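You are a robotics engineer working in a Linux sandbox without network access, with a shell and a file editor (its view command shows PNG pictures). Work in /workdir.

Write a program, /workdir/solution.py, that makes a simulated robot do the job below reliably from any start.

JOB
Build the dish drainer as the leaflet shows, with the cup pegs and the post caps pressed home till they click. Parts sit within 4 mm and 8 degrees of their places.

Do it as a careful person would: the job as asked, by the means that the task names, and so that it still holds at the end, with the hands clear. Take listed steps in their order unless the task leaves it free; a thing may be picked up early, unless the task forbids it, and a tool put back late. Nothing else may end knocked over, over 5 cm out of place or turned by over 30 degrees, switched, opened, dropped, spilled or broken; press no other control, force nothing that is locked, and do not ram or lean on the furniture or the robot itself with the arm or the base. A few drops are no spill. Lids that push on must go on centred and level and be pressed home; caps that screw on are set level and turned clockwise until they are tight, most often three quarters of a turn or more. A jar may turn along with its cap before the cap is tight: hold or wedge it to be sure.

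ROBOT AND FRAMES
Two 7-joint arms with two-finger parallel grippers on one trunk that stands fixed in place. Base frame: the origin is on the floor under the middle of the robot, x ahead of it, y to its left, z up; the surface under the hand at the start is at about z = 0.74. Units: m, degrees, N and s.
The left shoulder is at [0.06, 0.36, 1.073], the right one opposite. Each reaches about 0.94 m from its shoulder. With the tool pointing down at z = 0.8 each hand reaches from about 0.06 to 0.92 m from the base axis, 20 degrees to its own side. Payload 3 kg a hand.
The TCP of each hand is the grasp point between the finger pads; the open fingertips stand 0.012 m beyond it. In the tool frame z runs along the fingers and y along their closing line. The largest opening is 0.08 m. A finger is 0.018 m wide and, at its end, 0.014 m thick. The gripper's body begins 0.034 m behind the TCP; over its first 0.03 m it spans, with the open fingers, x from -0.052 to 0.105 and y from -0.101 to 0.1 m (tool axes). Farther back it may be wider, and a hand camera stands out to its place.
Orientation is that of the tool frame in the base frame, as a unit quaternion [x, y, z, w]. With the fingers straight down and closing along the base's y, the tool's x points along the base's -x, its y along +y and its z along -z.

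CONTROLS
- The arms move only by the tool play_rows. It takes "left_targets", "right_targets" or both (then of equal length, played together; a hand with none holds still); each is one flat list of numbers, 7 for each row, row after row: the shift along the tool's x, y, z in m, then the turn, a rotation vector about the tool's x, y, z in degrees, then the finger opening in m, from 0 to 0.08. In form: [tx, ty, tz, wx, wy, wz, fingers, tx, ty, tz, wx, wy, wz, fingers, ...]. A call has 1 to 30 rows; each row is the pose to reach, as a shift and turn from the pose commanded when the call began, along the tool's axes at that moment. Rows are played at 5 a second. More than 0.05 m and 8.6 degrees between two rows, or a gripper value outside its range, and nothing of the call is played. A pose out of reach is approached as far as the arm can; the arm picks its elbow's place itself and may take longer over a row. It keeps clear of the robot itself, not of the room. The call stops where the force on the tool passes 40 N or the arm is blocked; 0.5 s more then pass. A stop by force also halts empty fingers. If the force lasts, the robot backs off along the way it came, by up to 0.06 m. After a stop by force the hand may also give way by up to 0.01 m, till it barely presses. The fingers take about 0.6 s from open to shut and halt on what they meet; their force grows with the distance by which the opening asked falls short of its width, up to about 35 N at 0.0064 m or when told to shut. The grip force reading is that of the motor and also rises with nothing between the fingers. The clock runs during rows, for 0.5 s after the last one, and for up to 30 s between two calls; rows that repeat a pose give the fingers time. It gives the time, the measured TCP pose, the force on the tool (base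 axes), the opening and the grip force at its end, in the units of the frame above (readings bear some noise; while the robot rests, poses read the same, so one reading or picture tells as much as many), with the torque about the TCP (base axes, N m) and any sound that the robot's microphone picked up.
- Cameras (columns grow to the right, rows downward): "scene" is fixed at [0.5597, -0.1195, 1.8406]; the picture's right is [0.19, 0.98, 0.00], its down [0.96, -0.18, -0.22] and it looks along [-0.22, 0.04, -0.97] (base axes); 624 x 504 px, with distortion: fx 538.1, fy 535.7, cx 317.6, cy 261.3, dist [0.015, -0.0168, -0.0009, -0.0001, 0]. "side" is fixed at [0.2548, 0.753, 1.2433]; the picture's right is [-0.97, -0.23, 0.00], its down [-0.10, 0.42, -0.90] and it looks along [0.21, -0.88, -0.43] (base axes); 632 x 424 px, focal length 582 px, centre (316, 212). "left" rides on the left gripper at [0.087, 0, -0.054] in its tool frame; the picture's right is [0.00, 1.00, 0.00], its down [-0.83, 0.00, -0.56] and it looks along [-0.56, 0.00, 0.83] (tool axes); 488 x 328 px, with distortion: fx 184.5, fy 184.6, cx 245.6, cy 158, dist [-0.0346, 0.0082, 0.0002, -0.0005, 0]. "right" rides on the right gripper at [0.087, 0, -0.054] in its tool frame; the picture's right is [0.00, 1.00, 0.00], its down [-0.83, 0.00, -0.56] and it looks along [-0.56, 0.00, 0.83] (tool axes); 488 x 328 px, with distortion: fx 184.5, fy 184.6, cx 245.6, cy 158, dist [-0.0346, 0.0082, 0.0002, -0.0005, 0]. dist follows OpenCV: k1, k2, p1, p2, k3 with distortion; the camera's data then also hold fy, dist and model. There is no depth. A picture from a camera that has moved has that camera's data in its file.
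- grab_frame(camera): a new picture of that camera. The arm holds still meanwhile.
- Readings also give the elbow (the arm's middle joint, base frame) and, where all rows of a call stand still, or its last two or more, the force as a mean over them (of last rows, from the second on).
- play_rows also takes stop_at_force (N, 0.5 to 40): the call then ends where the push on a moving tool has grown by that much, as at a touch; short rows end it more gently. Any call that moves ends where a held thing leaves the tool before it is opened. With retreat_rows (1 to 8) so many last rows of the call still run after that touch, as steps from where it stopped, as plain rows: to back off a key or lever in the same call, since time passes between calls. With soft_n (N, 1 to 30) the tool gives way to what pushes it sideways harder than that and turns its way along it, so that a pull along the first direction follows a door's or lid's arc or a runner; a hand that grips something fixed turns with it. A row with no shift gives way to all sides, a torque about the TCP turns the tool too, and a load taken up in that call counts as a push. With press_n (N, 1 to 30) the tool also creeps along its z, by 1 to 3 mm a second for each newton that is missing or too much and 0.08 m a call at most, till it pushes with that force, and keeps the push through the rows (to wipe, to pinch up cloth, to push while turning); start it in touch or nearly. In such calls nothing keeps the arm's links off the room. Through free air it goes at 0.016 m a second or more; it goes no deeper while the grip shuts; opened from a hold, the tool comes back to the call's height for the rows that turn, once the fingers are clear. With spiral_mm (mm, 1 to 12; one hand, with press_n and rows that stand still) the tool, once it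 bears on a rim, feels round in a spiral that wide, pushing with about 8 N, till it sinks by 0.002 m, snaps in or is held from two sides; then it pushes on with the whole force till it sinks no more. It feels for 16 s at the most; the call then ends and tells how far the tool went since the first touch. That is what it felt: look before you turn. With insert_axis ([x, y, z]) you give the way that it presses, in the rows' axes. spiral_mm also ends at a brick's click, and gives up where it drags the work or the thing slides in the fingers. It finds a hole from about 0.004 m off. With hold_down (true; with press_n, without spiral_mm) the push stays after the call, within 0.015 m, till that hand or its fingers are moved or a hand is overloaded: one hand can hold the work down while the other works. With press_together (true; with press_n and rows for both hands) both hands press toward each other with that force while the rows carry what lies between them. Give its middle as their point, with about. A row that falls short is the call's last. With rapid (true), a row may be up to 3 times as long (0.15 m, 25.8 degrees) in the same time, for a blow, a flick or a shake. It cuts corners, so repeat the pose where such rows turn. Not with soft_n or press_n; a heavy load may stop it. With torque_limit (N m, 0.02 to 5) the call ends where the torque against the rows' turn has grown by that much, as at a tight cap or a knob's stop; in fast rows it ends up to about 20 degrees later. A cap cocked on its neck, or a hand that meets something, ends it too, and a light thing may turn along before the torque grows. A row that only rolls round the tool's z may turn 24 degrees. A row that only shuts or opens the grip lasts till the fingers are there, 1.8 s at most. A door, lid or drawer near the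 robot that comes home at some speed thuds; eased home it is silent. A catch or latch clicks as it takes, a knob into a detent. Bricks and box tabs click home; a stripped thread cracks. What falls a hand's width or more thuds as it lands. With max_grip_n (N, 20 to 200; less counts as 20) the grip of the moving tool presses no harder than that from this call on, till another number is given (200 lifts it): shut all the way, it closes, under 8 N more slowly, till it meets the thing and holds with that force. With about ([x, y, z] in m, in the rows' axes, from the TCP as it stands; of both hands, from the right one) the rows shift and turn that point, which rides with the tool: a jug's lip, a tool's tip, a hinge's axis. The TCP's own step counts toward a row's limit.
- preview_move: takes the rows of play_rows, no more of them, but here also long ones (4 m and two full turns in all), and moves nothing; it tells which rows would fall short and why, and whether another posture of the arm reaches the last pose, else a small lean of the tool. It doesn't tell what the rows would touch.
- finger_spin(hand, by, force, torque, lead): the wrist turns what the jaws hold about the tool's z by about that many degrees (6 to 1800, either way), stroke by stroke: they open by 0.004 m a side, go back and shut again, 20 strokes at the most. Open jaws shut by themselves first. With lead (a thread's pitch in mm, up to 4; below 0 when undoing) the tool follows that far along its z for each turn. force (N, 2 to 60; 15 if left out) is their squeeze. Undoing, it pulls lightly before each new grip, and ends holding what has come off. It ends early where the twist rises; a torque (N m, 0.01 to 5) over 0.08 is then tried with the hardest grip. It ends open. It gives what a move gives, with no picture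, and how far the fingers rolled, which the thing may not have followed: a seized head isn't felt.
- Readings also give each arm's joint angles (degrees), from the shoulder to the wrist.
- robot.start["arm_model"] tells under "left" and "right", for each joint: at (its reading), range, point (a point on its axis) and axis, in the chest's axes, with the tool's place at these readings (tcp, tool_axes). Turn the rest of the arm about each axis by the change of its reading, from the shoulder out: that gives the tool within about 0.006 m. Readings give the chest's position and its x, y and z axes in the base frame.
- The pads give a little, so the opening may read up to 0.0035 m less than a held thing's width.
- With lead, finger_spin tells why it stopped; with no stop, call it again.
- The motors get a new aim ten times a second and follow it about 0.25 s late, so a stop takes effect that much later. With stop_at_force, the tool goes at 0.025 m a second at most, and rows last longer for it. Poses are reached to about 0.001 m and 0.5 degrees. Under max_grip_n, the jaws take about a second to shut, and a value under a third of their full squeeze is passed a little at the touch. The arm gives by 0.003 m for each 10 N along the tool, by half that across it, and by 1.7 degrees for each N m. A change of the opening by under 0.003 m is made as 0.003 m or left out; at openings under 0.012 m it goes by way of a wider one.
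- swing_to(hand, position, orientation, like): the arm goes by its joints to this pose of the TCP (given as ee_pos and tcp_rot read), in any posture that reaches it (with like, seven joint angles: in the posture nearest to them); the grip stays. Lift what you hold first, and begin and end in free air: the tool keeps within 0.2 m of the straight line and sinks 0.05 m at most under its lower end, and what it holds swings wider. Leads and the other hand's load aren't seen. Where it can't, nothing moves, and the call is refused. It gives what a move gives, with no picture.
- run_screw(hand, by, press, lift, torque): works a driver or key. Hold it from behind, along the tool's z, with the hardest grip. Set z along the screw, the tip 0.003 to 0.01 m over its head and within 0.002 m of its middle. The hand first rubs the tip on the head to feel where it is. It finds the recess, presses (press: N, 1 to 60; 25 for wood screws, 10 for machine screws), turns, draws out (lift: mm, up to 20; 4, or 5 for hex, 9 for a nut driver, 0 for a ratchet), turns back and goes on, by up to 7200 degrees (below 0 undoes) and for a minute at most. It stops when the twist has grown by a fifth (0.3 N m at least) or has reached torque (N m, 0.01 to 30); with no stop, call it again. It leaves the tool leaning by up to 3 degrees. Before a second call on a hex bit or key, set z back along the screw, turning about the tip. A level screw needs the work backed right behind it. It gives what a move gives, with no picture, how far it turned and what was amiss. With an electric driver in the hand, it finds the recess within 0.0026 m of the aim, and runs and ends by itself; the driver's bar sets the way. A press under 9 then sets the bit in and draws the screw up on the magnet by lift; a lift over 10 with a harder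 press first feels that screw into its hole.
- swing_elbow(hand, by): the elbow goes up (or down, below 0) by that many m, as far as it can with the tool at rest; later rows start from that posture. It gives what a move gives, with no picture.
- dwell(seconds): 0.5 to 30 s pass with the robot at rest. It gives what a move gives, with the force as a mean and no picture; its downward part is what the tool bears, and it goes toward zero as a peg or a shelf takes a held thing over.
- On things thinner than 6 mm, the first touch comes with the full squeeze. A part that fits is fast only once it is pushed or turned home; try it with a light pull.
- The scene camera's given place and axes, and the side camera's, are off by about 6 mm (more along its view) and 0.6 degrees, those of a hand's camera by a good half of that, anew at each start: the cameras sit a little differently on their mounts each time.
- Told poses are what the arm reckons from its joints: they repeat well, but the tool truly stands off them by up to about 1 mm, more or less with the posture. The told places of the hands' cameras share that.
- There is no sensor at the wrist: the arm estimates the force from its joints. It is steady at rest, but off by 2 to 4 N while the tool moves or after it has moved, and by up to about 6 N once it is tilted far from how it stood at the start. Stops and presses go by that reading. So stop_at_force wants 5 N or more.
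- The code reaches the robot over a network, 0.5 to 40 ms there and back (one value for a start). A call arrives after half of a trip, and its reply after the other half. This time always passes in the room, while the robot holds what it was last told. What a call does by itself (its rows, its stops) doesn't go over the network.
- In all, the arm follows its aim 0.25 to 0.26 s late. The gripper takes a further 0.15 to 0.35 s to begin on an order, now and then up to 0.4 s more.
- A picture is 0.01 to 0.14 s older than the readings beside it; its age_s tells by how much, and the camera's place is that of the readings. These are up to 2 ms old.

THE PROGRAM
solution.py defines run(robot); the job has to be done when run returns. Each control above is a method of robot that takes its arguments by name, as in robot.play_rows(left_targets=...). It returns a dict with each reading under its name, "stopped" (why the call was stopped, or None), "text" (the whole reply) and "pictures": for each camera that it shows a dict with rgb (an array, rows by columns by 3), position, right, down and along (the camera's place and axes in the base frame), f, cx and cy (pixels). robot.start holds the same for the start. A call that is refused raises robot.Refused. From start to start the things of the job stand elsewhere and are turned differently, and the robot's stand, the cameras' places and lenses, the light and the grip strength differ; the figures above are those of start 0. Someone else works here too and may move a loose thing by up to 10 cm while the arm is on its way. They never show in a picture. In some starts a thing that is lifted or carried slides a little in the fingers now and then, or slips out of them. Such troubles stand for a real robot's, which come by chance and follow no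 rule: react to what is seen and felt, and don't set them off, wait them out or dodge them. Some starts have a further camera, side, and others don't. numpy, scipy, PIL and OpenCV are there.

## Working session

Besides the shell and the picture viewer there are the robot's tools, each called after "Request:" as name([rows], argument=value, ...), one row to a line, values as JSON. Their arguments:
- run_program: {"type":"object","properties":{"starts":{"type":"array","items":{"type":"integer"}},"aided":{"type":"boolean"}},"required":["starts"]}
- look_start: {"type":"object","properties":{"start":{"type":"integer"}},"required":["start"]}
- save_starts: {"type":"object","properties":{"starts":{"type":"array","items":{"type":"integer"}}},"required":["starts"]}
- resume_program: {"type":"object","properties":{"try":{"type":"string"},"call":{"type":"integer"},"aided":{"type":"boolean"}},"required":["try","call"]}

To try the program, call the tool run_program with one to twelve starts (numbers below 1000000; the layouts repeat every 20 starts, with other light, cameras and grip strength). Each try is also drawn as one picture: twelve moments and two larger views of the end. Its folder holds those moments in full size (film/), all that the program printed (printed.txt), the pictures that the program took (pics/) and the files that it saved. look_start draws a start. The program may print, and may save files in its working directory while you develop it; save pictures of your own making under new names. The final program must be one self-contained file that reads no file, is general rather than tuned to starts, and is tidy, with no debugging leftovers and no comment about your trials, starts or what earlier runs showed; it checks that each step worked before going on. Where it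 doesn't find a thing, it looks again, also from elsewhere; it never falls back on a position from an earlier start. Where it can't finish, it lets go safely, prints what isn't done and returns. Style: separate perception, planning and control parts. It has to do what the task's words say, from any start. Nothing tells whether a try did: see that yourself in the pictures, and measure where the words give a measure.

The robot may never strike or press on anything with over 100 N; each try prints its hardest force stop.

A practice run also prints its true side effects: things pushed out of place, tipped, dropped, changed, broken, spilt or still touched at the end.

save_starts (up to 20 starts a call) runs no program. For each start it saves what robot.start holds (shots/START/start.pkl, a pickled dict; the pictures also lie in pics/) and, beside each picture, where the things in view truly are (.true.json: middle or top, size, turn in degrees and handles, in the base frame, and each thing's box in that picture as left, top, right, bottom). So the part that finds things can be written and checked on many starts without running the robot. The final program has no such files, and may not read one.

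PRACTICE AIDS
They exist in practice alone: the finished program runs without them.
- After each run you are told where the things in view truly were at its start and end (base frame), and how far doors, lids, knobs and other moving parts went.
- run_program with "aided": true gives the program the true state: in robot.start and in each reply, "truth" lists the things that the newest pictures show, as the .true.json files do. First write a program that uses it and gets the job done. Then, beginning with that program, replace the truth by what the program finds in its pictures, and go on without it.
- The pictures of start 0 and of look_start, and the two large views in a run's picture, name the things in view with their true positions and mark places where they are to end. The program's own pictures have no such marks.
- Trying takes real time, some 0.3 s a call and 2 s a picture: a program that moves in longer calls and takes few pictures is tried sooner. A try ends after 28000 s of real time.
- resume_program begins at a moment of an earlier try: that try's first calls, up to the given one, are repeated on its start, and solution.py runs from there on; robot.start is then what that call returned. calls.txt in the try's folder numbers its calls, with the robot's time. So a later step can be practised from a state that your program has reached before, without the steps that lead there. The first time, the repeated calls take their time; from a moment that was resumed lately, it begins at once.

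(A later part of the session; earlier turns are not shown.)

```bash
cd /workdir/dev; cat p2_perception.py
```

```text
# ---------------------------------------------------------------------------
# Perception
# ---------------------------------------------------------------------------

Fit = namedtuple("Fit", "pose support count")

# How far a thing may be off a guess: its shift in m and its turn in degrees.
FLAT = np.array([0.02, 0.02, 1e-5, 1e-3, 1e-3, 10.0])
ROUND = np.array([0.02, 0.02, 1e-5, 1e-3, 1e-3, 1e-3])
LOOSE = np.array([0.02, 0.02, 0.006, 0.7, 0.7, 5.0])
GAMMA = 2.2
TABLE_AREA = (0.14, 0.96, -0.82, 0.58)
CELL = 0.01


class View:
    """A picture with its camera; opening is that of the fingers which stand in it, if any."""

    def __init__(self, picture, mount=np.eye(4), opening=None):
        axes = np.column_stack([picture["right"], picture["down"], picture["along"]])
        self.told = np.eye(4)
        self.told[:3, :3] = Rotation.from_matrix(axes).as_matrix()
        self.told[:3, 3] = picture["position"]
        self.rgb = picture["rgb"].astype(np.float32)
        self.light = (self.rgb / 255) ** GAMMA
        self.size = np.array(self.rgb.shape[1::-1])
        self.focal = np.array([picture["f"], picture.get("fy", picture["f"])])
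        self.centre = np.array([picture["cx"], picture["cy"]])
        self.distortion = picture.get("dist", np.zeros(5))
        self.opening = opening
        self.remount(mount)

    def remount(self, mount):
        self.frame = self.told @ mount
        self.eye = self.frame[:3, 3]
        self.free = np.zeros(self.rgb.shape[:2], np.uint8)
        self.free[4:-4, 4:-4] = 1
        if self.opening is not None:
            boxes = hand_boxes(self.opening)[:6]
            palm = np.array([[-0.02, -0.1, -0.04], [0.019, 0.1, -0.034]])
            for box in [*boxes, palm]:
                self.paint(self.free, carry(self.tool, list(itertools.product(*box.T))), 0)

    @property
    def tool(self):
        return self.told @ inverse(CAMERA)

    def project(self, points, frame=None):
        frame = self.frame if frame is None else frame
        local = (points - frame[:3, 3]) @ frame[:3, :3]
        flat = np.clip(local[..., :2] / np.maximum(local[..., 2:], 1e-4), -3, 3)
        x, y = flat[..., 0], flat[..., 1]
        k1, k2, p1, p2, k3 = self.distortion
        r2 = np.minimum(x * x + y * y, 4)
        gain = 1 + r2 * (k1 + r2 * (k2 + r2 * k3))
        bent = np.stack([x * gain + 2 * p1 * x * y + p2 * (r2 + 2 * x * x),
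                         y * gain + p1 * (r2 + 2 * y * y) + 2 * p2 * x * y], -1)
        return bent * self.focal + self.centre

    def depth(self, points):
        return (points - self.eye) @ self.frame[:3, 2]

    def merit(self, points):
        """How well it shows the ground at these points: pixels to a mm, less for a slanting look."""
        rays = self.eye - points
        distance = np.linalg.norm(rays, axis=-1)
        return self.focal[0] * MM / distance * (rays[..., 2] / distance) ** 3

    def paint(self, image, solid, value):
        """Fill the outline of a convex solid, with a small margin."""
        solid = solid[self.depth(solid) > 0.005]
        if len(solid):
            hull = cv2.convexHull(np.round(self.project(solid)).astype(np.int32))
            cv2.fillConvexPoly(image, hull, value)
            cv2.polylines(image, [hull], True, value, 3)

    def cover(self, solids):
        """For each pixel, the depth of the nearest of these solids."""
        nearest = np.where(self.free, np.inf, -np.inf).astype(np.float32)
        for solid in solids:
            layer = np.full(nearest.shape, np.inf, np.float32)
            self.paint(layer, solid, float(self.depth(solid).min()))
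            np.minimum(nearest, layer, out=nearest)
        return nearest

    def sees(self, points, cover):
        pixels = np.clip(np.round(self.project(points)), 0, self.size - 1).astype(int)
        depth = self.depth(points)
        return (depth > 0.02) & (cover[pixels[:, 1], pixels[:, 0]] > depth - 0.01)

    def sample(self, pixels, image=None):
        image = self.rgb if image is None else image
        return cv2.remap(image, pixels.astype(np.float32), None, cv2.INTER_CUBIC)

    def visible_edges(self, shape, place, cover):
        """The model's edge points in view, with their pixels and inward normals in the picture."""
        edges = shape.edges(carry(inverse(place), self.eye))
        edges = chosen(edges, self.sees(carry(place, edges.points), cover))
        pixels = self.project(carry(place, edges.points))
        along = self.project(carry(place, edges.points + edges.along * 1e-4)) - pixels
        inward = self.project(carry(place, edges.points + edges.inward * 1e-4)) - pixels
        normals = unit(along[:, ::-1] * [1, -1])
        return edges, pixels, normals * np.where((normals * inward).sum(1, keepdims=True) < 0, -1, 1)


def contrast(inner, outer, cue):
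    """How strongly the colours on the two sides speak for an edge of this kind."""
    step = inner - outer
    signed = np.einsum("n...c,nc->n...", step, CUES[cue])
    unsigned = np.sqrt((step ** 2).mean(-1))
    is_any = (cue == ANY).reshape(-1, *[1] * (signed.ndim - 1))
    return np.where(is_any, unsigned, signed)


def trace(view, pixels, normals, cue, reach):
    """Along each normal: the offset of the best edge in pixels, and whether it is a clear one."""
    steps = np.arange(-reach - 1, reach + 1.01, 0.25)
    light = view.sample(pixels[:, None] + steps[:, None] * normals[:, None], view.light)
    level = np.maximum(light.mean((1, 2)), 1e-4)
    response = contrast(light[:, 6:], light[:, :-6], cue) / (GAMMA * level[:, None])
    steps = steps[3:-3]
    peaks = np.zeros(response.shape, bool)
    peaks[:, 1:-1] = (response[:, 1:-1] >= response[:, :-2]) & (response[:, 1:-1] > response[:, 2:])
    ranked = np.where(peaks, response * np.exp(-0.5 * (steps / reach) ** 2), -np.inf)
    best, rows = np.clip(ranked.argmax(1), 1, len(steps) - 2), np.arange(len(pixels))
    before, peak, after = (response[rows, best + k] for k in (-1, 0, 1))
    offsets = steps[best] + 0.125 * (before - after) / np.minimum(before - 2 * peak + after, -1e-9)
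    clear = peaks[rows, best] & (peak > 0.03 + 0.01 / level ** (1 / GAMMA))
    return np.where(clear, offsets, 0.0), clear


def adjust(residuals, values, spread):
    """One robust Gauss-Newton step on pixel residuals, with a prior that draws the values to zero."""
    now = residuals(values)
    slopes = np.stack([residuals(values + step) - now for step in np.diag(spread) * 1e-3], 1) * 1e3
    change = np.zeros(len(values))
    for scale in (2.0, 1.0, 0.5, 0.4, 0.4):
        weights = 4 / (1 + ((now + slopes @ change) / scale) ** 2)
        normal = slopes.T @ (slopes * weights[:, None]) + np.eye(len(values))
        change = -np.linalg.solve(normal, slopes.T @ (weights * now) + values / spread)
    return values + change * spread


def match(view, shape, place, cover, reach):
    """Model points, their normals, the edge pixels found for them, and the count of points tried."""
    edges, pixels, normals = view.visible_edges(shape, place, cover)
    if not len(pixels):
        return edges.points, normals, pixels, 0
    offsets, clear = trace(view, pixels, normals, edges.cue, reach)
    found = pixels + offsets[:, None] * normals
    return edges.points[clear], normals[clear], found[clear], len(pixels)


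def freed(shape):
    """The spread for a standing thing whose height is measured too."""
    return (FLAT if shape.symmetry else ROUND) + (0, 0, 0.0015, 0, 0, 0)


def nudges(turns=(0,), heights=(0,)):
    return [pose(z=height, yaw=turn) for turn in turns for height in heights]


def scan(view, shape, guesses, cover, radius):
    """The guess, and its level shift, that puts the most contrast on the model's edges."""
    step = np.clip(0.7 * np.linalg.norm(guesses[0][:3, 3] - view.eye) / view.focal[0], 0.0006, 0.002)
    line = spaced(-radius, radius, step)
    shifts = np.array([(x, y, 0) for x in line for y in line if np.hypot(x, y) <= radius])
    best_score, best = -np.inf, guesses[0]
    for place in guesses:
        edges, _, normals = view.visible_edges(shape, place, cover)
        if len(normals) < 8:
            continue
        keep = slice(None, None, 1 + len(normals) // 200)
        edges, normals = chosen(edges, keep), normals[keep, None]
        pixels = view.project(carry(place, edges.points)[:, None] + shifts)
        inner, outer = view.sample(pixels + 0.8 * normals), view.sample(pixels - 0.8 * normals)
        strength = contrast(inner, outer, edges.cue) / (20 + (inner + outer).mean(-1) / 2)
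        scores = np.tanh(3 * strength).mean(0)
        if scores.max() > best_score:
            best_score, best = scores.max(), shifted(place, *shifts[scores.argmax()])
    return best


def fit(views, shape, guess, spread=None, solids=(), radius=0.0, variants=(np.eye(4),)):
    """Refine a pose on the pictures' edges. Support is the share of visible edge that agrees."""
    if not views:
        return Fit(guess, 0.0, 0)
    if spread is None:
        spread = FLAT if shape.symmetry else ROUND
    solids = [solid for solid in solids if solid[:, 2].max() > guess[2, 3] + 0.02]
    covers = [view.cover(solids) for view in views]
    if radius:
        guess = scan(views[0], shape, [guess @ variant for variant in variants], covers[0], radius)
    values = np.zeros(6)
    for reach in (2.5, 1.5, 1.25, 1.25):
        matches = [match(view, shape, guess @ twist(values), cover, reach)
                   for view, cover in zip(views, covers)]

        def residuals(trial):
            return np.concatenate([((view.project(carry(guess @ twist(trial), points)) - found) * normals).sum(1)
                                   for view, (points, normals, found, _) in zip(views, matches)])

        values = adjust(residuals, values, spread)
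    tried = sum(entry[3] for entry in matches)
    return Fit(guess @ twist(values), (np.abs(residuals(values)) < 0.8).sum() / max(tried, 1), tried)


def table_grid(step, z):
    x0, x1, y0, y1 = TABLE_AREA
    return np.stack(np.broadcast_arrays(np.arange(x0, x1, step)[:, None], np.arange(y0, y1, step), z), -1)


def spot(views, shape, most):
    """Rough poses of a thing on the table: its mark, sought in a map drawn from the pictures."""
    step = 0.004 if shape.symmetry else 0.002
    grid = table_grid(step, TABLE + shape.mark.points[0, 2])
    cue = shape.mark.cue[0]
    slopes, weights = 0, 1e-5
    for view in views:
        pixels = view.project(grid)
        valid = cv2.erode(view.sample(pixels, view.free), np.ones((3, 3))) * (view.depth(grid) > 0.02)
        weight = valid * view.merit(grid) ** 2
        colours = cv2.GaussianBlur(view.sample(pixels), (0, 0), 0.6)
        slope = np.stack(np.gradient(colours @ CUES[cue]))
        slopes = slopes + slope * weight / (np.linalg.norm(slope, axis=0) + 2 + 0.04 * colours.mean(-1))
        weights = weights + weight
    slopes = (slopes / weights).astype(np.float32)
    signs = np.where(shape.mark.cue == cue, 1, -1)[:, None]
    half = int(np.linalg.norm(shape.mark.points[:, :2], axis=1).max() / step) + 2
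    best, best_turn = np.full(grid.shape[:2], -np.inf), np.zeros(grid.shape[:2])
    for turn in range(-90, 90, 2) if shape.symmetry else [0]:
        cells = np.round(carry(pose(yaw=turn), shape.mark.points)[:, :2] / step).astype(int) + half
        kernel = np.zeros((2 * half + 1, 2 * half + 1, 2), np.float32)
        np.add.at(kernel, tuple(cells.T), (carry(pose(yaw=turn), shape.mark.inward) * signs)[:, :2] / len(cells))
        score = sum(cv2.filter2D(slopes[k], -1, kernel[..., k], borderType=cv2.BORDER_CONSTANT) for k in (0, 1))
        best_turn[score > best] = turn
        np.maximum(best, score, out=best)
    rows, columns = np.nonzero((best > 0.15) & (best >= cv2.dilate(best, np.ones((9, 9)))))
    order = np.argsort(-best[rows, columns])[:most]
    return [pose(*grid[i, j, :2], TABLE, best_turn[i, j]) for i, j in zip(rows[order], columns[order])]


def upright(frame):
    return pose(*frame[:3, 3], heading(frame))


def find_base(view):
    guesses = [guess @ pose(yaw=turn) for guess in spot([view], BASE, 2) for turn in (0, 180)]
    variants = nudges((-1.5, 0, 1.5), (-0.008, 0, 0.008))
    fits = [fit([view], BASE, guess, LOOSE, (), 0.012, variants) for guess in guesses]
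    best = max(fits, key=lambda found: found.support * found.count, default=None)
    return best.pose if best and best.support > 0.55 else None


def calibrate(views, base):
    """The camera's true seat on its hand and the base's pose, from several views; None if they disagree."""
    spread = np.r_[[0.004] * 3, [0.5] * 3, 0.02, 0.02, 0.003, 1e-3, 1e-3, 10, [0.0003] * 3 * len(views)]
    values = np.zeros(len(spread))
    for radius, variants in ((0.014, nudges((-1, 0, 1), spaced(-0.012, 0.012, 0.006))), (0.004, nudges())):
        place = base @ twist(values[6:12])
        singles = [fit([view], BASE, place, LOOSE, (), radius, variants) for view in views]
        bar = max(0.4, 0.75 * max(single.support for single in singles))
        matches = [(view, *match(view, BASE, single.pose, view.cover(()), 1.25)[:3])
                   for view, single in zip(views, singles) if single.support > bar]
        if len(matches) < 3:
            return None

        def residuals(trial):
            mount, place = twist(trial[:6]), base @ twist(trial[6:12])
            return np.concatenate([
                ((view.project(carry(place, points) + slack, view.told @ mount) - found) * normals).sum(1)
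                for (view, points, normals, found), slack in zip(matches, trial[12:].reshape(-1, 3))])

        for _ in range(4):
            values = adjust(residuals, values, spread)
        for view in views:
            view.remount(twist(values[:6]))
    if np.abs(values[12:]).max() > 0.0015:
        return None
    return twist(values[:6]), base @ twist(values[6:12])


def wood_mask(view, base):
    """Which pixels show the table's wood: its hue is learnt round the base, and grey on the base."""
    logs = np.log(cv2.GaussianBlur(view.rgb, (0, 0), 1.0) + 6)
    hue = logs[..., 0] - logs[..., 2]
    cover, learnt = view.cover(()), []
    for ring in (square_edge(270, 420, 0, ANY), square_edge(140, 300, 8, ANY)):
        points = carry(base, ring.points)
        points = points[view.sees(points, cover)]
        if len(points) < 20:
            return None
        learnt.append(view.sample(view.project(points)[None], hue))
    wood, grey = np.percentile(learnt[0], 70), np.median(learnt[1])
    return cv2.medianBlur((hue > grey + 0.6 * (wood - grey)).astype(np.uint8), 3) * view.free


def map_table(views, base):
    """The table's outline, and how high something may stand on each cell of its grid.

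    Space is empty wherever some camera sees wood through it.
    """
    masks = [(view, mask) for view in views if (mask := wood_mask(view, base)) is not None]
    heights = np.zeros(table_grid(CELL, 0).shape[:2])
    standing = np.ones(heights.shape, bool)
    for height in np.arange(0, 0.3, CELL):
        grid = table_grid(CELL, TABLE + height)
        empty = np.any([(view.sample(view.project(grid), mask) > 0) & (view.depth(grid) > 0.02)
                        for view, mask in masks], 0)
        if height == 0:
            _, labels, sizes, _ = cv2.connectedComponentsWithStats(empty.astype(np.uint8), connectivity=4)
            top = labels == 1 + sizes[1:, cv2.CC_STAT_AREA].argmax()
            hull = cv2.convexHull(np.argwhere(top)[:, ::-1].astype(np.int32))
            inside = cv2.fillConvexPoly(np.zeros(heights.shape, np.uint8), hull, 1)
            standing &= cv2.erode(inside, np.ones((5, 5))) > 0
        standing &= ~empty
        heights[standing] = height + CELL
    return inside > 0, heights
```

```bash
cd /workdir/dev; cat p3_world.py p4_plan.py
```

```text
def best_views(views, place, count=2):
    """The views that show a place most sharply."""
    point = place[None, :3, 3]
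    views = [view for view in views if view.sees(point, view.cover(()))[0]]
    return sorted(views, key=lambda view: -view.merit(point[0]))[:count]


class Thing:
    def __init__(self, shape, place):
        self.shape, self.pose = shape, place

    @property
    def cloud(self):
        return carry(self.pose, self.shape.cloud)

    def overlaps(self, others):
        """Whether it shares ground with any of the others."""
        if any(other.shape is self.shape and apart(self.pose, other.pose) < 0.02 for other in others):
            return True
        ground = cKDTree(np.concatenate([other.cloud[:, :2] for other in others]))
        return (ground.query(self.cloud[::3, :2])[0] < 0.005).mean() > 0.3


class World:
    """What is known of the table: the base, the racks, the loose and the built parts, and clutter."""

    def __init__(self, base):
        self.base, self.racks, self.loose, self.built = base, [], [], set()
        self.table, self.clutter = None, np.zeros((0, 3))

    def slot(self, shape, index):
        return self.base @ ON_BASE[shape][index]

    def open_slots(self, shape):
        return [index for index in range(len(ON_BASE[shape])) if (shape, index) not in self.built]

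    def parts(self, shape):
        return [part for part in self.loose if part.shape is shape]

    def things(self, *left_out):
        fitted = [Thing(shape, self.slot(shape, index)) for shape, index in self.built]
        loose = [part for part in self.loose if part not in left_out]
        return [Thing(BASE, self.base)] + self.racks + fitted + loose

    def solids(self, *left_out):
        return [carry(thing.pose, solid) for thing in self.things(*left_out) for solid in thing.shape.solids]

    def cloud(self, *left_out, clutter=True):
        clouds = [thing.cloud for thing in self.things(*left_out)]
        return np.concatenate(clouds + [self.clutter] * clutter)

    def at_step(self, shape):
        """The world as it will be when the parts of this shape are due."""
        later, done = copy.copy(self), ORDER[:ORDER.index(shape)]
        later.loose = [part for part in self.loose if part.shape not in done]
        later.built = self.built | {(kind, index) for kind in done for index in range(len(ON_BASE[kind]))}
        return later

    def on_table(self, points):
        cells = np.round((points[:, :2] - TABLE_AREA[::2]) / CELL).astype(int)
        cells = np.clip(cells, 0, np.array(self.table.shape) - 1)
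        return self.table[cells[:, 0], cells[:, 1]]

    def candidates(self, views, shape):
        """Fits for a thing that stands on the table, the best first."""
        known, solids, fits = self.things(), self.solids(), []
        variants = nudges((-1.5, 0, 1.5)) if shape.symmetry else nudges()
        for guess in spot(views, shape, 20 if shape.symmetry else 60):
            near = best_views(views, shifted(guess, z=shape.height))
            if near and not Thing(shape, guess).overlaps(known):
                fits.append(fit(near, shape, guess, None, solids, 0.006, variants))
        return sorted((found for found in fits if found.count > 30), key=lambda found: -found.support)

    def find_racks(self, views):
        """Find each rack together with the parts that stand in it."""
        plates = [found.pose @ pose(yaw=turn) for found in self.candidates(views, RACK)[:6] for turn in (0, 180)]
        for kinds in ((HOOP,), (PEG, POST)):
            rack = stocked_rack(*kinds)
            fits = [fit(best_views(views, plate, 3), rack, plate, radius=0.005) for plate in plates]
            best = max(fits, key=lambda found: found.support, default=None)
            note('rack', best, [round(float(f.support), 2) for f in fits])  # DEBUG
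            if best and best.support > 0.66 and not self.parts(kinds[0]):
                self.racks.append(Thing(RACK, best.pose))
                self.loose += [Thing(kind, best.pose @ place) for kind in kinds for place in IN_RACK[kind]]

    def find_parts(self, views, shape):
        """Find the parts of this shape that are still missed."""
        for found in self.candidates(views, shape):
            part = Thing(shape, found.pose)
            if len(self.parts(shape)) < len(self.open_slots(shape)) and found.support > 0.65:
                if not part.overlaps(self.things()) and self.on_table(part.pose[None, :3, 3])[0]:
                    note(shape.name, found)  # DEBUG
                    self.loose.append(part)

    def missing(self):
        return [shape for shape in ORDER if len(self.parts(shape)) < len(self.open_slots(shape))]

    def survey(self, views):
        self.table, heights = map_table(views, self.base)
        if len(self.racks) < 2:
            self.find_racks(views)
        for shape in self.missing():
            if shape.mark:
                self.find_parts(views, shape)
        grid = table_grid(CELL, TABLE)
        known = cKDTree(self.cloud(clutter=False)[:, :2]).query(grid[..., :2])[0] < 0.03
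        heights = cv2.dilate(np.where(known | (heights < 0.035), 0, heights), np.ones((3, 3)))
        lowest = cv2.erode(heights, np.ones((3, 3)))
        self.clutter = np.concatenate([grid[(heights >= z) & (lowest <= z + CELL)] + (0, 0, z)
                                       for z in np.arange(CELL, 0.3, CELL)])


# ---------------------------------------------------------------------------
# Planning
# ---------------------------------------------------------------------------

SIDES = {"left": 1, "right": -1}
LEANS = (0, 10, -10, 20, -20, 30, -30)

# A way for the hand to stand on a part: its turn about the part's axis, and the fingers' opening.
Stand = namedtuple("Stand", "cost turn opening")
Plan = namedtuple("Plan", "cost side part grip take put")
NO_STAND = Stand(np.inf, 0, 0)


def shoulder(side):
    return np.array([0.06, 0.36 * SIDES[side], 1.073])


def bearing(side, tool):
    x, y, _ = tool[:3, 3] - shoulder(side)
    return np.degrees(np.arctan2(y, x))


def tool_angles(side, tool):
    """The tool's yaw, counted within the wrist's range, and its pitch and roll."""
    yaw, pitch, roll = Rotation.from_matrix((tool @ DOWN)[:3, :3]).as_euler("ZYX", degrees=True)
    middle = bearing(side, tool) - 45 * SIDES[side]
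    return np.array([middle + wrap(yaw - middle), pitch, roll])


def wrist(side, tool):
    """The middle of the wrist, which lies behind the hand and toward the shoulder."""
    behind = carry(tool, [0, 0, -0.21])
    toward = shoulder(side) - behind
    return behind + 0.088 * unit(toward - tool[:3, 2] * (toward @ tool[:3, 2]))


def stretch(side, tool):
    return np.linalg.norm(wrist(side, tool) - shoulder(side))


def strain(side, tool):
    """How awkward a pose is for the arm; infinite if it is out of reach."""
    yaw, towards = tool_angles(side, tool)[0], bearing(side, tool)
    near, far = stretch(side, tool), stretch(side, shifted(tool, z=0.12))
    if abs(yaw - towards + 45 * SIDES[side]) > 150 or near < 0.205 or max(near, far) > 0.71:
        return np.inf
    return abs(yaw - towards / 3) / 90 + max(0.24 - near, far - 0.66, 0) * 50


def within_reach(side, tool):
    """The pose, drawn toward the shoulder or away from it as far as the arm needs."""
    out = pose(yaw=bearing(side, tool))[:3, 0] * 0.01
    while stretch(side, tool) > 0.69:
        tool = shifted(tool, *-out)
    while stretch(side, tool) < 0.23:
        tool = shifted(tool, *out)
    return tool


def viewpoint(side, x, y, height, yaw=0, pitch=0):
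    """The tool's pose that puts its camera at this height over a place on the table."""
    tool = pose(x, y, TABLE + height, yaw, pitch) @ DOWN @ pose(*-CAMERA[:3, 3])
    return within_reach(side, tool)


def grip_on(shape, lean):
    """The tool's pose on a part; a leaning hand grips higher, to keep its fingertips off the ground."""
    handling = HANDLING[shape]
    height = handling.height + 0.009 * abs(np.sin(np.radians(lean)))
    return pose(z=height, yaw=handling.yaw, pitch=lean) @ DOWN


def gaps(boxes, tool, cloud):
    """The distance from each box of the hand to the nearest point."""
    local = carry(inverse(tool), cloud)
    local = local[((local > boxes.min((0, 1)) - 0.02) & (local < boxes.max((0, 1)) + 0.02)).all(1), None]
    outside = np.maximum(np.maximum(boxes[:, 0] - local, local - boxes[:, 1]), 0)
    return np.sqrt((outside ** 2).sum(-1).min(0, initial=1.0))


def crowding(side, tool, width, cloud):
    """The cost of coming straight down to a pose among these points, and the best opening for it."""
    body = hand_boxes(width)[6:]
    corners = np.concatenate([list(itertools.product(*box.T)) for box in body])
    room = carry(tool, corners)[:, 2].min() - TABLE
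    room = min(room, np.linalg.norm(cloud - wrist(side, tool), axis=1).min(initial=1.0) - 0.075)
    for rise in (0, 0.04, 0.08):
        room = min(room, gaps(body, shifted(tool, z=rise), cloud).min())
        if room < 0.003:
            return np.inf, 0
    choices = []
    for slack, cost in ((0.007, 0), (0.0045, 0.4), (0.0025, 1.4)):
        fingers = hand_boxes(width + 2 * slack)[:6]
        gap = min(gaps(fingers, shifted(tool, z=rise), cloud).min() for rise in (0, 0.03))
        choices.append((cost + max(0.005 - gap, 0) * 500 if gap > 0.001 else np.inf, width + 2 * slack))
    cost, opening = min(choices)
    return cost + max(0.015 - room, 0) * 200, opening


def best_stand(side, shape, place, grip, cloud, barred=()):
    cloud = cloud[np.linalg.norm(cloud[:, :2] - place[:2, 3], axis=1) < 0.26]
    tools = {turn: place @ pose(yaw=turn) @ grip for turn in range(0, 360, shape.symmetry or 15)}
    best = NO_STAND
    for cost, turn in sorted((strain(side, tool), turn) for turn, tool in tools.items()):
        if cost >= best.cost:
            break
        if any(side == other and np.abs(tools[turn] - tool).max() < 0.02 for other, tool in barred):
            continue
        more, opening = crowding(side, tools[turn], HANDLING[shape].width, cloud)
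        best = min(best, Stand(cost + more, turn, opening))
    return best


def plan_move(world, parts, target, on_base, barred=()):
    """The best part, arm and grasp for bringing one of these parts to the target; None if none does."""
    shape, best = parts[0].shape, None
    clouds = [world.cloud(part) for part in parts]
    for lean in LEANS:
        grip, cost = grip_on(shape, lean), abs(lean) / 10
        for side in SIDES:
            if best and best.cost <= cost:
                return best
            around = world.cloud(*parts[:1 - on_base], clutter=not on_base)
            put = best_stand(side, shape, target, grip, around, barred)
            for part, cloud in zip(parts, clouds) if put.cost < np.inf else ():
                take = best_stand(side, shape, part.pose, grip, cloud, barred)
                if cost + put.cost + take.cost < (best.cost if best else np.inf):
                    best = Plan(cost + put.cost + take.cost, side, part, grip, take, put)
    return best


def cost_to_take(world, part, place, leans=LEANS):
    """How hard it would be to pick the part up, if it stood at this place."""
    cloud = world.cloud(part)
    best = np.inf
    for lean in leans:
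        for side in SIDES if best > abs(lean) / 10 else ():
            stand = best_stand(side, part.shape, place, grip_on(part.shape, lean), cloud)
            best = min(best, stand.cost + abs(lean) / 10)
    return best


def free_places(world, part, around, radius):
    """Poses on the bare table near a given one, where the part has room, the nearest first."""
    ground = cKDTree(world.cloud(part)[:, :2])
    outline = part.shape.cloud[:: 1 + len(part.shape.cloud) // 80]
    turns = {0, wrap(heading(world.base) - heading(around), 180)} if part.shape is RAIL else {0}
    steps = (0.005, 0.02) if part.shape is RAIL else (0.02, 0.02)
    shifts = itertools.product(*(spaced(-radius, radius, step) for step in steps))
    for x, y in sorted(shifts, key=lambda shift: np.hypot(*shift)):
        for turn in turns:
            place = shifted(at_height(around, TABLE), x, y) @ pose(yaw=turn)
            points = carry(place, outline)
            if world.on_table(points).all() and ground.query(points[:, :2])[0].min() > 0.012:
                yield place


def plan_setting_aside(world, part, radius=0.1):
    """A place from which the part can be taken when its turn comes, and the move there."""
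    later = world.at_step(part.shape)
    for place in free_places(world, part, part.pose, radius):
        if cost_to_take(later, part, place, (0,)) < EASY:
            plan = plan_move(world, [part], place, False)
            if plan:
                return plan, place
    return None, None


def cruising_height(world, start, end, hang, breadth, *left_out):
    """The TCP's height at which the hand, and what hangs under it, clears all on a straight way."""
    cloud = world.cloud(*left_out)
    way = end[:2, 3] - start[:2, 3]
    offsets = cloud[:, :2] - start[:2, 3]
    share = np.clip(offsets @ way / max(way @ way, 1e-9), 0, 1)
    under = np.linalg.norm(offsets - share[:, None] * way, axis=1) < breadth
    return cloud[under, 2].max(initial=TABLE) + hang + 0.025


EASY = 3.0
```

```bash
cd /workdir/dev; cat p5_control.py p6_job.py p7_debug.py; cat build.py lib.py t12.py
```

```text
# ---------------------------------------------------------------------------
# Control
# ---------------------------------------------------------------------------

class Trouble(Exception):
    """A step did not work."""


class Arm:
    """One arm. Its poses are those that its camera's data give, which are the most exact."""

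    def __init__(self, robot, side):
        self.robot, self.side = robot, side
        self.mount, self.bias, self.clicks = np.eye(4), np.zeros(3), 0
        self.read(robot.start)
        self.aim, self.opening = self.tool, min(self.width, 0.08)

    def read(self, reply):
        self.tool = np.eye(4)
        self.tool[:3, :3] = Rotation.from_quat(reply[f"{self.side}_tcp_rot"]).as_matrix()
        self.tool[:3, 3] = reply[f"{self.side}_ee_pos"] + self.bias
        self.width = reply[f"{self.side}_gripper_width"]
        self.force = np.array(reply[f"{self.side}_contact_force"])  # DEBUG
        self.stopped = reply.get("stopped")
        heard = [line for line in reply.get("text", "").splitlines() if line.startswith("heard")]
        self.clicks += any("snap" in line or "click" in line for line in heard)
        if heard or self.stopped: note('   !', self.side, heard, self.stopped, self.tool, self.force)  # DEBUG

    def look(self):
        picture = self.robot.grab_frame(camera=self.side)["pictures"][self.side]
        view = View(picture, self.mount, self.width)
        self.bias = self.bias + view.tool[:3, 3] - self.tool[:3, 3]
        self.aim = self.tool = view.tool
        keep(view, picture, self)  # DEBUG
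        return view

    def rows(self, poses):
        rows = [np.r_[difference(self.aim, goal), self.opening] for goal in poses]
        return {f"{self.side}_targets": np.concatenate(rows).tolist()}

    def play(self, poses, **options):
        """Play these poses; False if the call was stopped."""
        self.read(self.robot.play_rows(**self.rows(poses), **options))
        self.aim = self.tool if self.stopped else poses[-1]
        return not self.stopped

    def way(self, start, end, step=0.045, turn=8.0):
        """Poses along a straight line, turning the way that the wrist's range allows."""
        first, last = (np.r_[tool[:3, 3], tool_angles(self.side, tool)] for tool in (start, end))
        change = last - first
        count = int(max(np.linalg.norm(change[:3]) / step, np.linalg.norm(change[3:]) / turn)) + 1
        return [pose(*(first + change * k / count)) @ DOWN for k in range(1, count + 1)]

    def move(self, *goals, step=0.045, **options):
        """Go through the goals in free air; False if the arm was stopped or fell short."""
        ends = (self.aim,) + goals
        poses = [goal for start, end in zip(ends, goals) for goal in self.way(start, end, step)]
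        poses.append(goals[-1])
        for first in range(0, len(poses), 20):
            if not self.play(poses[first:first + 20], **options):
                return False
            error = difference(self.aim, self.tool)
            if np.linalg.norm(error[:3]) > 0.004 or np.linalg.norm(error[3:]) > 2:
                note('   short', self.side, self.aim, error)  # DEBUG
                self.aim = self.tool
        return np.linalg.norm(self.tool[:3, 3] - goals[-1][:3, 3]) < 0.004

    def reaches(self, *goals):
        ends = (self.aim,) + goals
        poses = [goal for start, end in zip(ends, goals) for goal in self.way(start, end, 0.6, 90)]
        text = self.robot.preview_move(**self.rows(poses))["text"]
        if "short" in text: note('   preview', text)  # DEBUG
        return "would fall short" not in text

    def push(self, z, force):
        """Go slowly down to this height, or until the tool bears with this force."""
        self.play(self.way(self.aim, at_height(self.aim, z), 0.0025)[:28], stop_at_force=force)
        note('   push', round(z, 4), self.tool, self.force)  # DEBUG

    def relax(self):
        """Take the push off the tool."""
        self.play([at_height(self.aim, self.tool[2, 3])] * 2)

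    def set_fingers(self, opening):
        self.opening = min(opening, 0.08)
        self.play([self.aim] * 3)


# ---------------------------------------------------------------------------
# The job
# ---------------------------------------------------------------------------

class Job:
    def __init__(self, robot):
        self.robot, self.world = robot, None
        self.arms = {side: Arm(robot, side) for side in SIDES}
        self.barred = []

    # -- getting about

    def parking(self, arm):
        return pose(0.38, 0.68 * SIDES[arm.side], 1.08) @ DOWN

    def park(self, arm):
        if apart(arm.tool, self.parking(arm)) > 0.02:
            self.travel(arm, self.parking(arm))

    def travel(self, arm, goal, part=None):
        """Up, across and down to the goal, with this part in the hand."""
        height = max(arm.aim[2, 3], goal[2, 3])
        if self.world and self.world.table is not None:
            hang = HANDLING[part.shape].height if part else 0.015
            breadth = 0.2 if part and part.shape is RAIL else 0.13
            height = max(height, cruising_height(self.world, arm.aim, goal, hang, breadth, part))
        return arm.move(at_height(arm.aim, height), at_height(goal, height), goal)

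    def take_over(self, side):
        """The arm of this side, with the other one out of its way."""
        for arm in self.arms.values():
            if arm.side != side:
                self.park(arm)
        return self.arms[side]

    def view_from(self, arm, *place):
        self.travel(arm, viewpoint(arm.side, *place))
        return arm.look()

    def scene_view(self):
        for arm in self.arms.values():
            self.park(arm)
        picture = self.robot.grab_frame(camera="scene")["pictures"]["scene"]
        keep(None, picture, None)  # DEBUG
        return View(picture)

    # -- finding things

    def locate_base(self, scene):
        """The base's rough pose, from the scene camera or else from the hands."""
        base = find_base(scene)
        for side, y in (("right", -0.15), ("left", 0.05), ("right", -0.4), ("left", 0.3)):
            if base is None:
                base = find_base(self.view_from(self.take_over(side), 0.48, y, 0.41, 0, 20))
        if base is None:
            raise Trouble("the drainer's base was not found")
        return at_height(upright(base), TABLE)

    def calibrate(self, arm, base):
        """Find the camera's seat from views of the base; gives these views and the base's pose."""
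        sign = SIDES[arm.side]
        for shift in (0, 0.02, -0.02):
            x, y = base[0, 3], base[1, 3] + shift
            views = [self.view_from(arm, x - 0.05, y + 0.03 * sign, 0.40, 0, 25)]
            found = find_base(views[0])
            if found is not None:
                base = at_height(upright(found), TABLE)
            x, y = base[0, 3], base[1, 3] + shift
            views += [self.view_from(arm, x + dx, y + dy * sign, height, yaw * sign) for dx, dy, height, yaw in
                      ((-0.045, -0.07, 0.23, 55), (-0.06, 0.03, 0.17, 0), (-0.07, -0.03, 0.23, 0), (0, 0.09, 0.23, -90))]
            result = calibrate(views, base)
            if result:
                arm.mount = result[0]
                note('calibrated', arm.side, difference(np.eye(4), result[0]), result[1])  # DEBUG
                return views, result[1]
        raise Trouble(f"the {arm.side} hand's camera could not be calibrated")

    def side_views(self, arm, base, places):
        x, y = base[:2, 3]
        return [self.view_from(arm, x + dx, y + dy * SIDES[arm.side], 0.41, 0, pitch) for dx, dy, pitch in places]

    def survey(self):
        for arm in self.arms.values():
            arm.opening = 0.0
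            arm.move(at_height(arm.aim, 1.08))
        scene = self.scene_view()
        base, views = self.locate_base(scene), []
        for side in SIDES:
            arm = self.take_over(side)
            close, base = self.calibrate(arm, base)
            views += close + self.side_views(arm, base, ((-0.04, 0.30, 25), (0.06, 0.47, 5)))
        seen = find_base(scene)
        if seen is not None and apart(seen, base) < 0.03:
            scene.remount(inverse(scene.told) @ base @ inverse(upright(seen)) @ scene.told)
            views.append(scene)
        self.world = World(base)
        self.world.survey(views)
        for places in (((-0.12, 0.18, 25), (0.1, 0.28, 15)), ((-0.1, 0.5, 25), (0.02, 0.1, 10))):
            if self.world.missing():
                for side in SIDES:
                    views += self.side_views(self.take_over(side), base, places)
                self.world.survey(views)
        dump('world', self.world)  # DEBUG

    def search(self, shape):
        """Look for all loose parts of this shape anew."""
        world = self.world
        world.loose = [part for part in world.loose if part.shape is not shape]
        views = []
        for places in (((-0.05, 0.0, 25), (-0.04, 0.30, 25), (0.06, 0.47, 5)),
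                       ((-0.12, 0.18, 25), (0.1, 0.28, 15), (-0.1, 0.5, 25))):
            for side in SIDES:
                views += self.side_views(self.take_over(side), world.base, places)
            world.find_parts(views, shape)
            if shape not in world.missing():
                return

    # -- handling

    def take(self, arm, plan):
        """Measure the part from two heights and grip it; gives its pose in the tool frame."""
        part, shape = plan.part, plan.part.shape
        solids = self.world.solids(part)
        place = part.pose @ pose(yaw=plan.take.turn)
        top = place[2, 3] + shape.height
        arm.opening = plan.take.opening
        self.travel(arm, at_height(place @ plan.grip, max(top + 0.15, TABLE + 0.21)))
        high = arm.look()
        first = fit([high], shape, place, None, solids, 0.012)
        note(' high', first)  # DEBUG
        if first.support < 0.5:
            raise Lost(part)
        if not arm.move(at_height(first.pose @ plan.grip, top + 0.035)):
            raise Trouble("the hand did not get over the part")
        low = arm.look()
        second = fit([low], shape, first.pose, None, solids, 0.004)
        both = fit([low, high], shape, second.pose, freed(shape), solids)
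        note(' low', second, both)  # DEBUG
        if both.support < 0.5 or apart(first.pose, both.pose) > 0.004:
            raise Lost(part)
        part.pose = both.pose @ pose(yaw=-plan.take.turn)
        goal = both.pose @ plan.grip
        arm.move(at_height(goal, arm.aim[2, 3]))
        if not arm.move(goal, step=0.005, stop_at_force=7):
            raise Trouble("the fingers met something on the way to the part")
        arm.set_fingers(0.0)
        note(' grip', arm.width, arm.force)  # DEBUG
        if abs(arm.width + 0.001 - HANDLING[shape].width) > 0.003:
            arm.set_fingers(plan.take.opening)
            raise Lost(part)
        view = arm.look()
        off = inverse(both.pose @ plan.grip) @ view.tool
        held = inverse(plan.grip @ pose(off[0, 3], 0, off[2, 3], pitch=difference(np.eye(4), off)[4]))
        debug_hold(view, shape, held, 'grip')  # DEBUG
        return held

    def track_base(self, views, radius, carried=()):
        found = fit(views, BASE, self.world.base, freed(BASE), self.world.solids() + list(carried), radius)
        note(' base', found)  # DEBUG
        if found.support < 0.55:
            raise Trouble("the base is not where it was")
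        self.world.base = found.pose

    def put(self, arm, plan, held, index):
        part, shape, world = plan.part, plan.part.shape, self.world
        handling = HANDLING[shape]
        world.loose.remove(part)

        def goal(rise):
            return shifted(world.slot(shape, index) @ pose(yaw=plan.put.turn) @ inverse(held), z=rise)

        def in_hand():
            return [carry(arm.tool @ held, solid) for solid in shape.solids]

        arm.move(shifted(arm.aim, z=0.03), step=0.015)
        self.travel(arm, at_height(goal(0), max(goal(0.08)[2, 3], TABLE + 0.23)), part)
        high = arm.look()
        debug_hold(high, shape, held, 'high')  # DEBUG
        if arm.width < handling.width - 0.005:
            raise Trouble("dropped")
        self.track_base([high], 0.008, in_hand())
        arm.move(goal(handling.entry + 0.007))
        low = arm.look()
        debug_hold(low, shape, held, 'low')  # DEBUG
        self.track_base([low, high], 0, in_hand())
        arm.move(goal(handling.entry + 0.004))
        seat = goal(0)[2, 3]
        clicks = arm.clicks
        arm.push(seat + handling.entry - 0.005, 8)
        if arm.tool[2, 3] > seat + handling.entry - 0.0025:
            note('   SPIRAL')  # DEBUG
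            arm.relax()
            arm.play([arm.aim] * 10, press_n=10, spiral_mm=4)
            arm.aim = arm.tool
        arm.push(seat - (0.012 if handling.clicks else 0.004), 20 if handling.clicks else 8)
        note(' seated', round((arm.tool[2, 3] - seat) * 1e3, 1), arm.clicks - clicks, (arm.tool[:2, 3] - goal(0)[:2, 3]) * 1e3)  # DEBUG
        arm.relax()
        arm.set_fingers(plan.put.opening)
        arm.move(shifted(arm.aim, z=shape.height - handling.height + 0.04))
        solids = world.solids()
        world.built.add((shape, index))
        view = arm.look()
        found = fit([view], shape, world.slot(shape, index), None, solids)
        note(' check', found, difference(world.slot(shape, index), found.pose)[:3] * 1e3)  # DEBUG

    def set_down(self, arm, plan, held, place):
        goal = place @ pose(yaw=plan.put.turn) @ inverse(held)
        arm.move(shifted(arm.aim, z=0.03), step=0.015)
        self.travel(arm, shifted(goal, z=0.015), plan.part)
        arm.push(goal[2, 3] - 0.003, 6)
        arm.relax()
        arm.set_fingers(plan.put.opening)
        plan.part.pose = place
        arm.move(shifted(arm.aim, z=plan.part.shape.height - HANDLING[plan.part.shape].height + 0.04))

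    def set_aside(self, plan, place):
        note('ASIDE', plan.part.shape.name, plan.side, plan.part.pose, place, plan.take, plan.put)  # DEBUG
        arm = self.take_over(plan.side)
        self.set_down(arm, plan, self.take(arm, plan), place)

    def clear_way(self):
        """Move the parts that the growing drainer would put out of the hands' reach."""
        world = self.world
        for part in world.parts(RAIL) + world.parts(CAP):
            later = world.at_step(part.shape)
            if part.shape is RAIL:
                later.loose = [other for other in later.loose if other.shape is not RAIL]
            if cost_to_take(later, part, part.pose) < 5:
                continue
            plan, place = plan_setting_aside(world, part)
            others = [other for other in world.parts(RAIL) if other is not part]
            if plan is None and part.shape is RAIL and others:
                alone = copy.copy(world)
                alone.loose = [other for other in world.loose if other is not others[0]]
                _, place = plan_setting_aside(alone, part)
                if place is not None:
                    claimed = copy.copy(world)
                    claimed.loose = world.loose + [Thing(RAIL, place)]
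                    first, there = plan_setting_aside(claimed, others[0])
                    if first:
                        self.set_aside(first, there)
                        plan, place = plan_setting_aside(world, part)
            if plan:
                self.set_aside(plan, place)

    def install(self, shape, index):
        world = self.world
        if not world.parts(shape):
            raise Trouble(f"no {shape.name} was found")
        plan = plan_move(world, world.parts(shape), world.slot(shape, index), True, self.barred)
        if plan is None:
            raise Trouble(f"no {shape.name} can be reached")
        note('INSTALL', shape.name, index, plan.side, round(plan.cost, 1), plan.part.pose, 'lean', round(tool_angles('left', plan.grip)[1]), plan.take, plan.put)  # DEBUG
        arm = self.take_over(plan.side)
        self.put(arm, plan, self.take(arm, plan), index)

    def build(self):
        self.survey()
        for shape in ORDER:
            self.clear_way()
            for _ in range(len(ON_BASE[shape]) + 3):
                if self.world.open_slots(shape):
                    try:
                        self.install(shape, self.world.open_slots(shape)[0])
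                    except Lost as lost:
                        note('LOST', lost.args[0].shape.name)  # DEBUG
                        if shape.mark:
                            self.search(shape)


class Lost(Trouble):
    """A part is not where it was."""


def run(robot):
    job = Job(robot)
    try:
        job.build()
    except Trouble as trouble:
        print("Not done:", trouble)
    for arm in job.arms.values():
        job.park(arm)


import pickle, time  # DEBUG
_LOG = []  # DEBUG
_N = [0]  # DEBUG
def _fmt(a):  # DEBUG
    if isinstance(a, Fit): return '%s|%.2f,%d' % (_fmt(a.pose), a.support, a.count)  # DEBUG
    if isinstance(a, Stand): return '[%.1f t%d o%.0f]' % (a.cost, a.turn, a.opening * 1e3)  # DEBUG
    if isinstance(a, np.ndarray) and a.shape == (4, 4): return '(%.4f %.4f %.4f %.1f)' % (*a[:3, 3], heading(a))  # DEBUG
    if isinstance(a, np.ndarray): return '[' + ' '.join('%.3g' % round(x, 4 if np.abs(a).max() < .1 else 2) for x in a.ravel()) + ']'  # DEBUG
    if isinstance(a, list): return '[' + ' '.join(map(_fmt, a)) + ']'  # DEBUG
    return str(a)  # DEBUG
def note(*a):  # DEBUG
    line = '%03d ' % _N[0] + ' '.join(map(_fmt, a))  # DEBUG
    if globals().get('_OFFLINE'): print(line)  # DEBUG
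    else: open('log.txt', 'a').write(line + '\n')  # DEBUG
def keep(view, picture, arm):  # DEBUG
    _N[0] += 1  # DEBUG
    p = {k: v for k, v in picture.items() if k != 'rgb'}; p['png'] = cv2.imencode('.png', picture['rgb'])[1]  # DEBUG
    if arm: p.update(w=arm.width, mount=arm.mount, side=arm.side)  # DEBUG
    pickle.dump(p, open('v%03d.pkl' % _N[0], 'wb'))  # DEBUG
def dump(name, w):  # DEBUG
    pickle.dump(dict(base=w.base, racks=[r.pose for r in w.racks], loose=[(p.shape.name, p.pose) for p in w.loose], built=[(s.name, i) for s, i in w.built], table=w.table, clutter=w.clutter), open(name + '.pkl', 'wb'))  # DEBUG
def debug_hold(view, shape, held, tag):  # DEBUG
    guess = view.tool @ held  # DEBUG
    f = fit([view], shape, guess, np.array([.0005, .0005, .004, .1, .3, .3]))  # DEBUG
    note('   hold', tag, round(view.opening, 4), difference(guess, f.pose) * [1e3, 1e3, 1e3, 1, 1, 1], round(f.support, 2))  # DEBUG
    pickle.dump((shape.name, held, tag), open('h%03d.pkl' % _N[0], 'wb'))  # DEBUG
import glob,sys,re
s=''.join(open(f).read() for f in sorted(glob.glob('/workdir/dev/p[0-9]_*.py')))
if 'final' in sys.argv:
    s=''.join(l for l in s.splitlines(True) if not l.rstrip().endswith('# DEBUG')).rstrip()+'\n'
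compile(s,'solution.py','exec')
open('/workdir/solution.py','w').write(s); print(len(s.splitlines()),'lines')
import pickle,glob,sys,time
exec(''.join(open(f).read() for f in sorted(glob.glob('/workdir/dev/p[0-9]_*.py'))))
_OFFLINE=True
from mont import mont
np.set_printoptions(precision=4,suppress=True,linewidth=200)
SH={s.name:s for s in ORDER}
def ld(f):
    p=pickle.load(open(f,'rb'))
    if isinstance(p,dict) and 'png' in p: p['rgb']=cv2.imdecode(p['png'],1)
    return p
def lv(f,mount=None):
    p=ld(f); return View(p,p.get('mount',np.eye(4)) if mount is None else mount,p.get('w'))
def lw(f):
    d=ld(f); w=World(d['base']); w.racks=[Thing(RACK,p) for p in d['racks']]; w.loose=[Thing(SH[n],p) for n,p in d['loose']]
    w.built={(SH[n],i) for n,i in d['built']}; w.table=d['table']; w.clutter=d['clutter']; return w
def draw(view,items,sc=2,solids=(),crop=None):
    im=cv2.resize(np.clip(view.rgb,0,255).astype(np.uint8)[:,:,::-1],None,fx=sc,fy=sc,interpolation=cv2.INTER_CUBIC)
    cov=view.cover(solids)
    for sh,pl in items:
        e,px,n=view.visible_edges(sh,pl,cov)
        if len(px)==0: continue
        off,cl=trace(view,px,n,e.cue,1.25)
        for p,o,c in zip(px,off,cl):
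            q=(p+.5)*sc-.5
            cv2.circle(im,(int(round(q[0]*8)),int(round(q[1]*8))),8 if sc>2 else 4,(0,255,0) if c and abs(o)<.8 else (0,0,255),-1,cv2.LINE_AA,3)
    if crop: im=im[crop[2]*sc:crop[3]*sc,crop[0]*sc:crop[1]*sc]
    return im
def xy(T): return '(%.4f %.4f %.4f %.1f)'%(*T[:3,3],heading(T))
from lib import *
import lib
class Dry(Job):
    def __init__(s,w): s.world=w; s.barred=[]; s.out=[]
    def survey(s): pass
    def take_over(s,side): return None
    def take(s,arm,plan): return None
    def set_down(s,arm,plan,held,place):
        s.out.append('\n  aside %s %s %s->%s\n  '%(plan.part.shape.name,plan.side[0],xy(plan.part.pose),xy(place))); plan.part.pose=place
    def put(s,arm,plan,held,index):
        s.world.loose.remove(plan.part); s.world.built.add((plan.part.shape,index))
        lean=round(tool_angles('left',plan.grip)[1])
        s.out.append('%s%s%.1f%s'%(plan.part.shape.name.split()[1][:3],plan.side[0].upper(),plan.cost,'/%d'%lean if lean else ''))
lib.note=lambda *a:None
for f in sys.argv[1:]:
    j=Dry(lw(f if '/' in f else f'w{f}.pkl')); t=time.time()
    try: j.build()
    except Trouble as e: j.out.append('TROUBLE '+str(e))
    print(f,round(time.time()-t),' '.join(j.out))
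```

```bash
cd /workdir/dev; python3 build.py; ls /workdir/runs | tail -3; ls /workdir /workdir/shots/0 /workdir/shots/0/pics
```

```text
1308 lines
006_start7
006_start8
006_start9
/workdir:
dev
pics
runs
shots
solution.py
start0
truth.py

/workdir/shots/0:
pics
start.pkl

/workdir/shots/0/pics:
000_left.json
000_left.png
000_left.true.json
000_right.json
000_right.png
000_right.true.json
000_scene.json
000_scene.png
000_scene.true.json
000_side.json
000_side.png
000_side.true.json
```

View /workdir/start0/pics/000_scene.png

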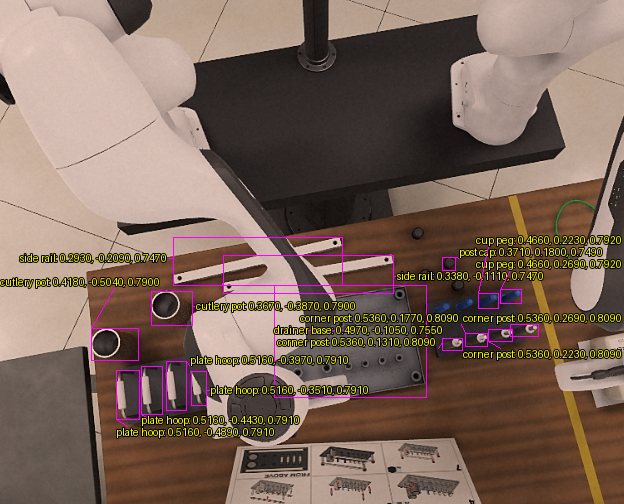

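Request:
run_program(starts=[0])

```text
start 0: the program ran to its end; ended at 692 s after 457 calls; force stops 1, the hardest at 40 N; side effects: none; picture: runs/007_start0/film.png
truly, at the start (base frame, m): drainer base middle [0.497, -0.105, 0.755], turned -91.0 degrees; plate hoop middle [0.516, -0.351, 0.791], turned -90.0 degrees; corner post middle [0.536, 0.269, 0.809], turned -90.0 degrees; plate hoop middle [0.516, -0.397, 0.791], turned -90.0 degrees; corner post middle [0.536, 0.223, 0.809], turned -90.0 degrees; plate hoop middle [0.516, -0.443, 0.791], turned -90.0 degrees; corner post middle [0.536, 0.177, 0.809], turned -90.0 degrees; plate hoop middle [0.516, -0.489, 0.791], turned -90.0 degrees; corner post middle [0.536, 0.131, 0.809], turned -90.0 degrees; cutlery pot middle [0.367, -0.387, 0.79], turned -129.0 degrees; side rail middle [0.293, -0.209, 0.747], turned -87.0 degrees; cutlery pot middle [0.418, -0.504, 0.79], turned 91.0 degrees; side rail middle [0.338, -0.111, 0.747], turned -91.0 degrees; cup peg middle [0.466, 0.269, 0.792], turned -90.0 degrees; post cap middle [0.371, 0.18, 0.749], turned -102.0 degrees; cup peg middle [0.466, 0.223, 0.792], turned -90.0 degrees
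truly, at the end (base frame, m): drainer base middle [0.498, -0.105, 0.755], turned -91.0 degrees; plate hoop middle [0.501, 0.035, 0.797], turned -91.0 degrees; corner post middle [0.419, 0.062, 0.816], turned -103.0 degrees; plate hoop middle [0.5, -0.001, 0.797], turned -91.0 degrees; corner post middle [0.583, 0.058, 0.816], turned -116.0 degrees; plate hoop middle [0.499, -0.033, 0.797], turned -91.0 degrees; corner post middle [0.412, -0.268, 0.816], turned -150.0 degrees; plate hoop middle [0.498, -0.067, 0.797], turned -91.0 degrees; corner post middle [0.576, -0.272, 0.816], turned -137.0 degrees; cutlery pot middle [0.529, -0.232, 0.8], turned -115.0 degrees; side rail middle [0.608, -0.094, 0.747], turned -91.0 degrees; cutlery pot middle [0.461, -0.231, 0.8], turned -165.0 degrees; side rail middle [0.415, -0.103, 0.862], turned -91.0 degrees; cup peg middle [0.536, -0.11, 0.799], turned -105.0 degrees; post cap middle [0.412, -0.268, 0.878], turned -163.0 degrees; cup peg middle [0.46, -0.108, 0.799], turned -105.0 degrees
```

View /workdir/runs/007_start0/film.png

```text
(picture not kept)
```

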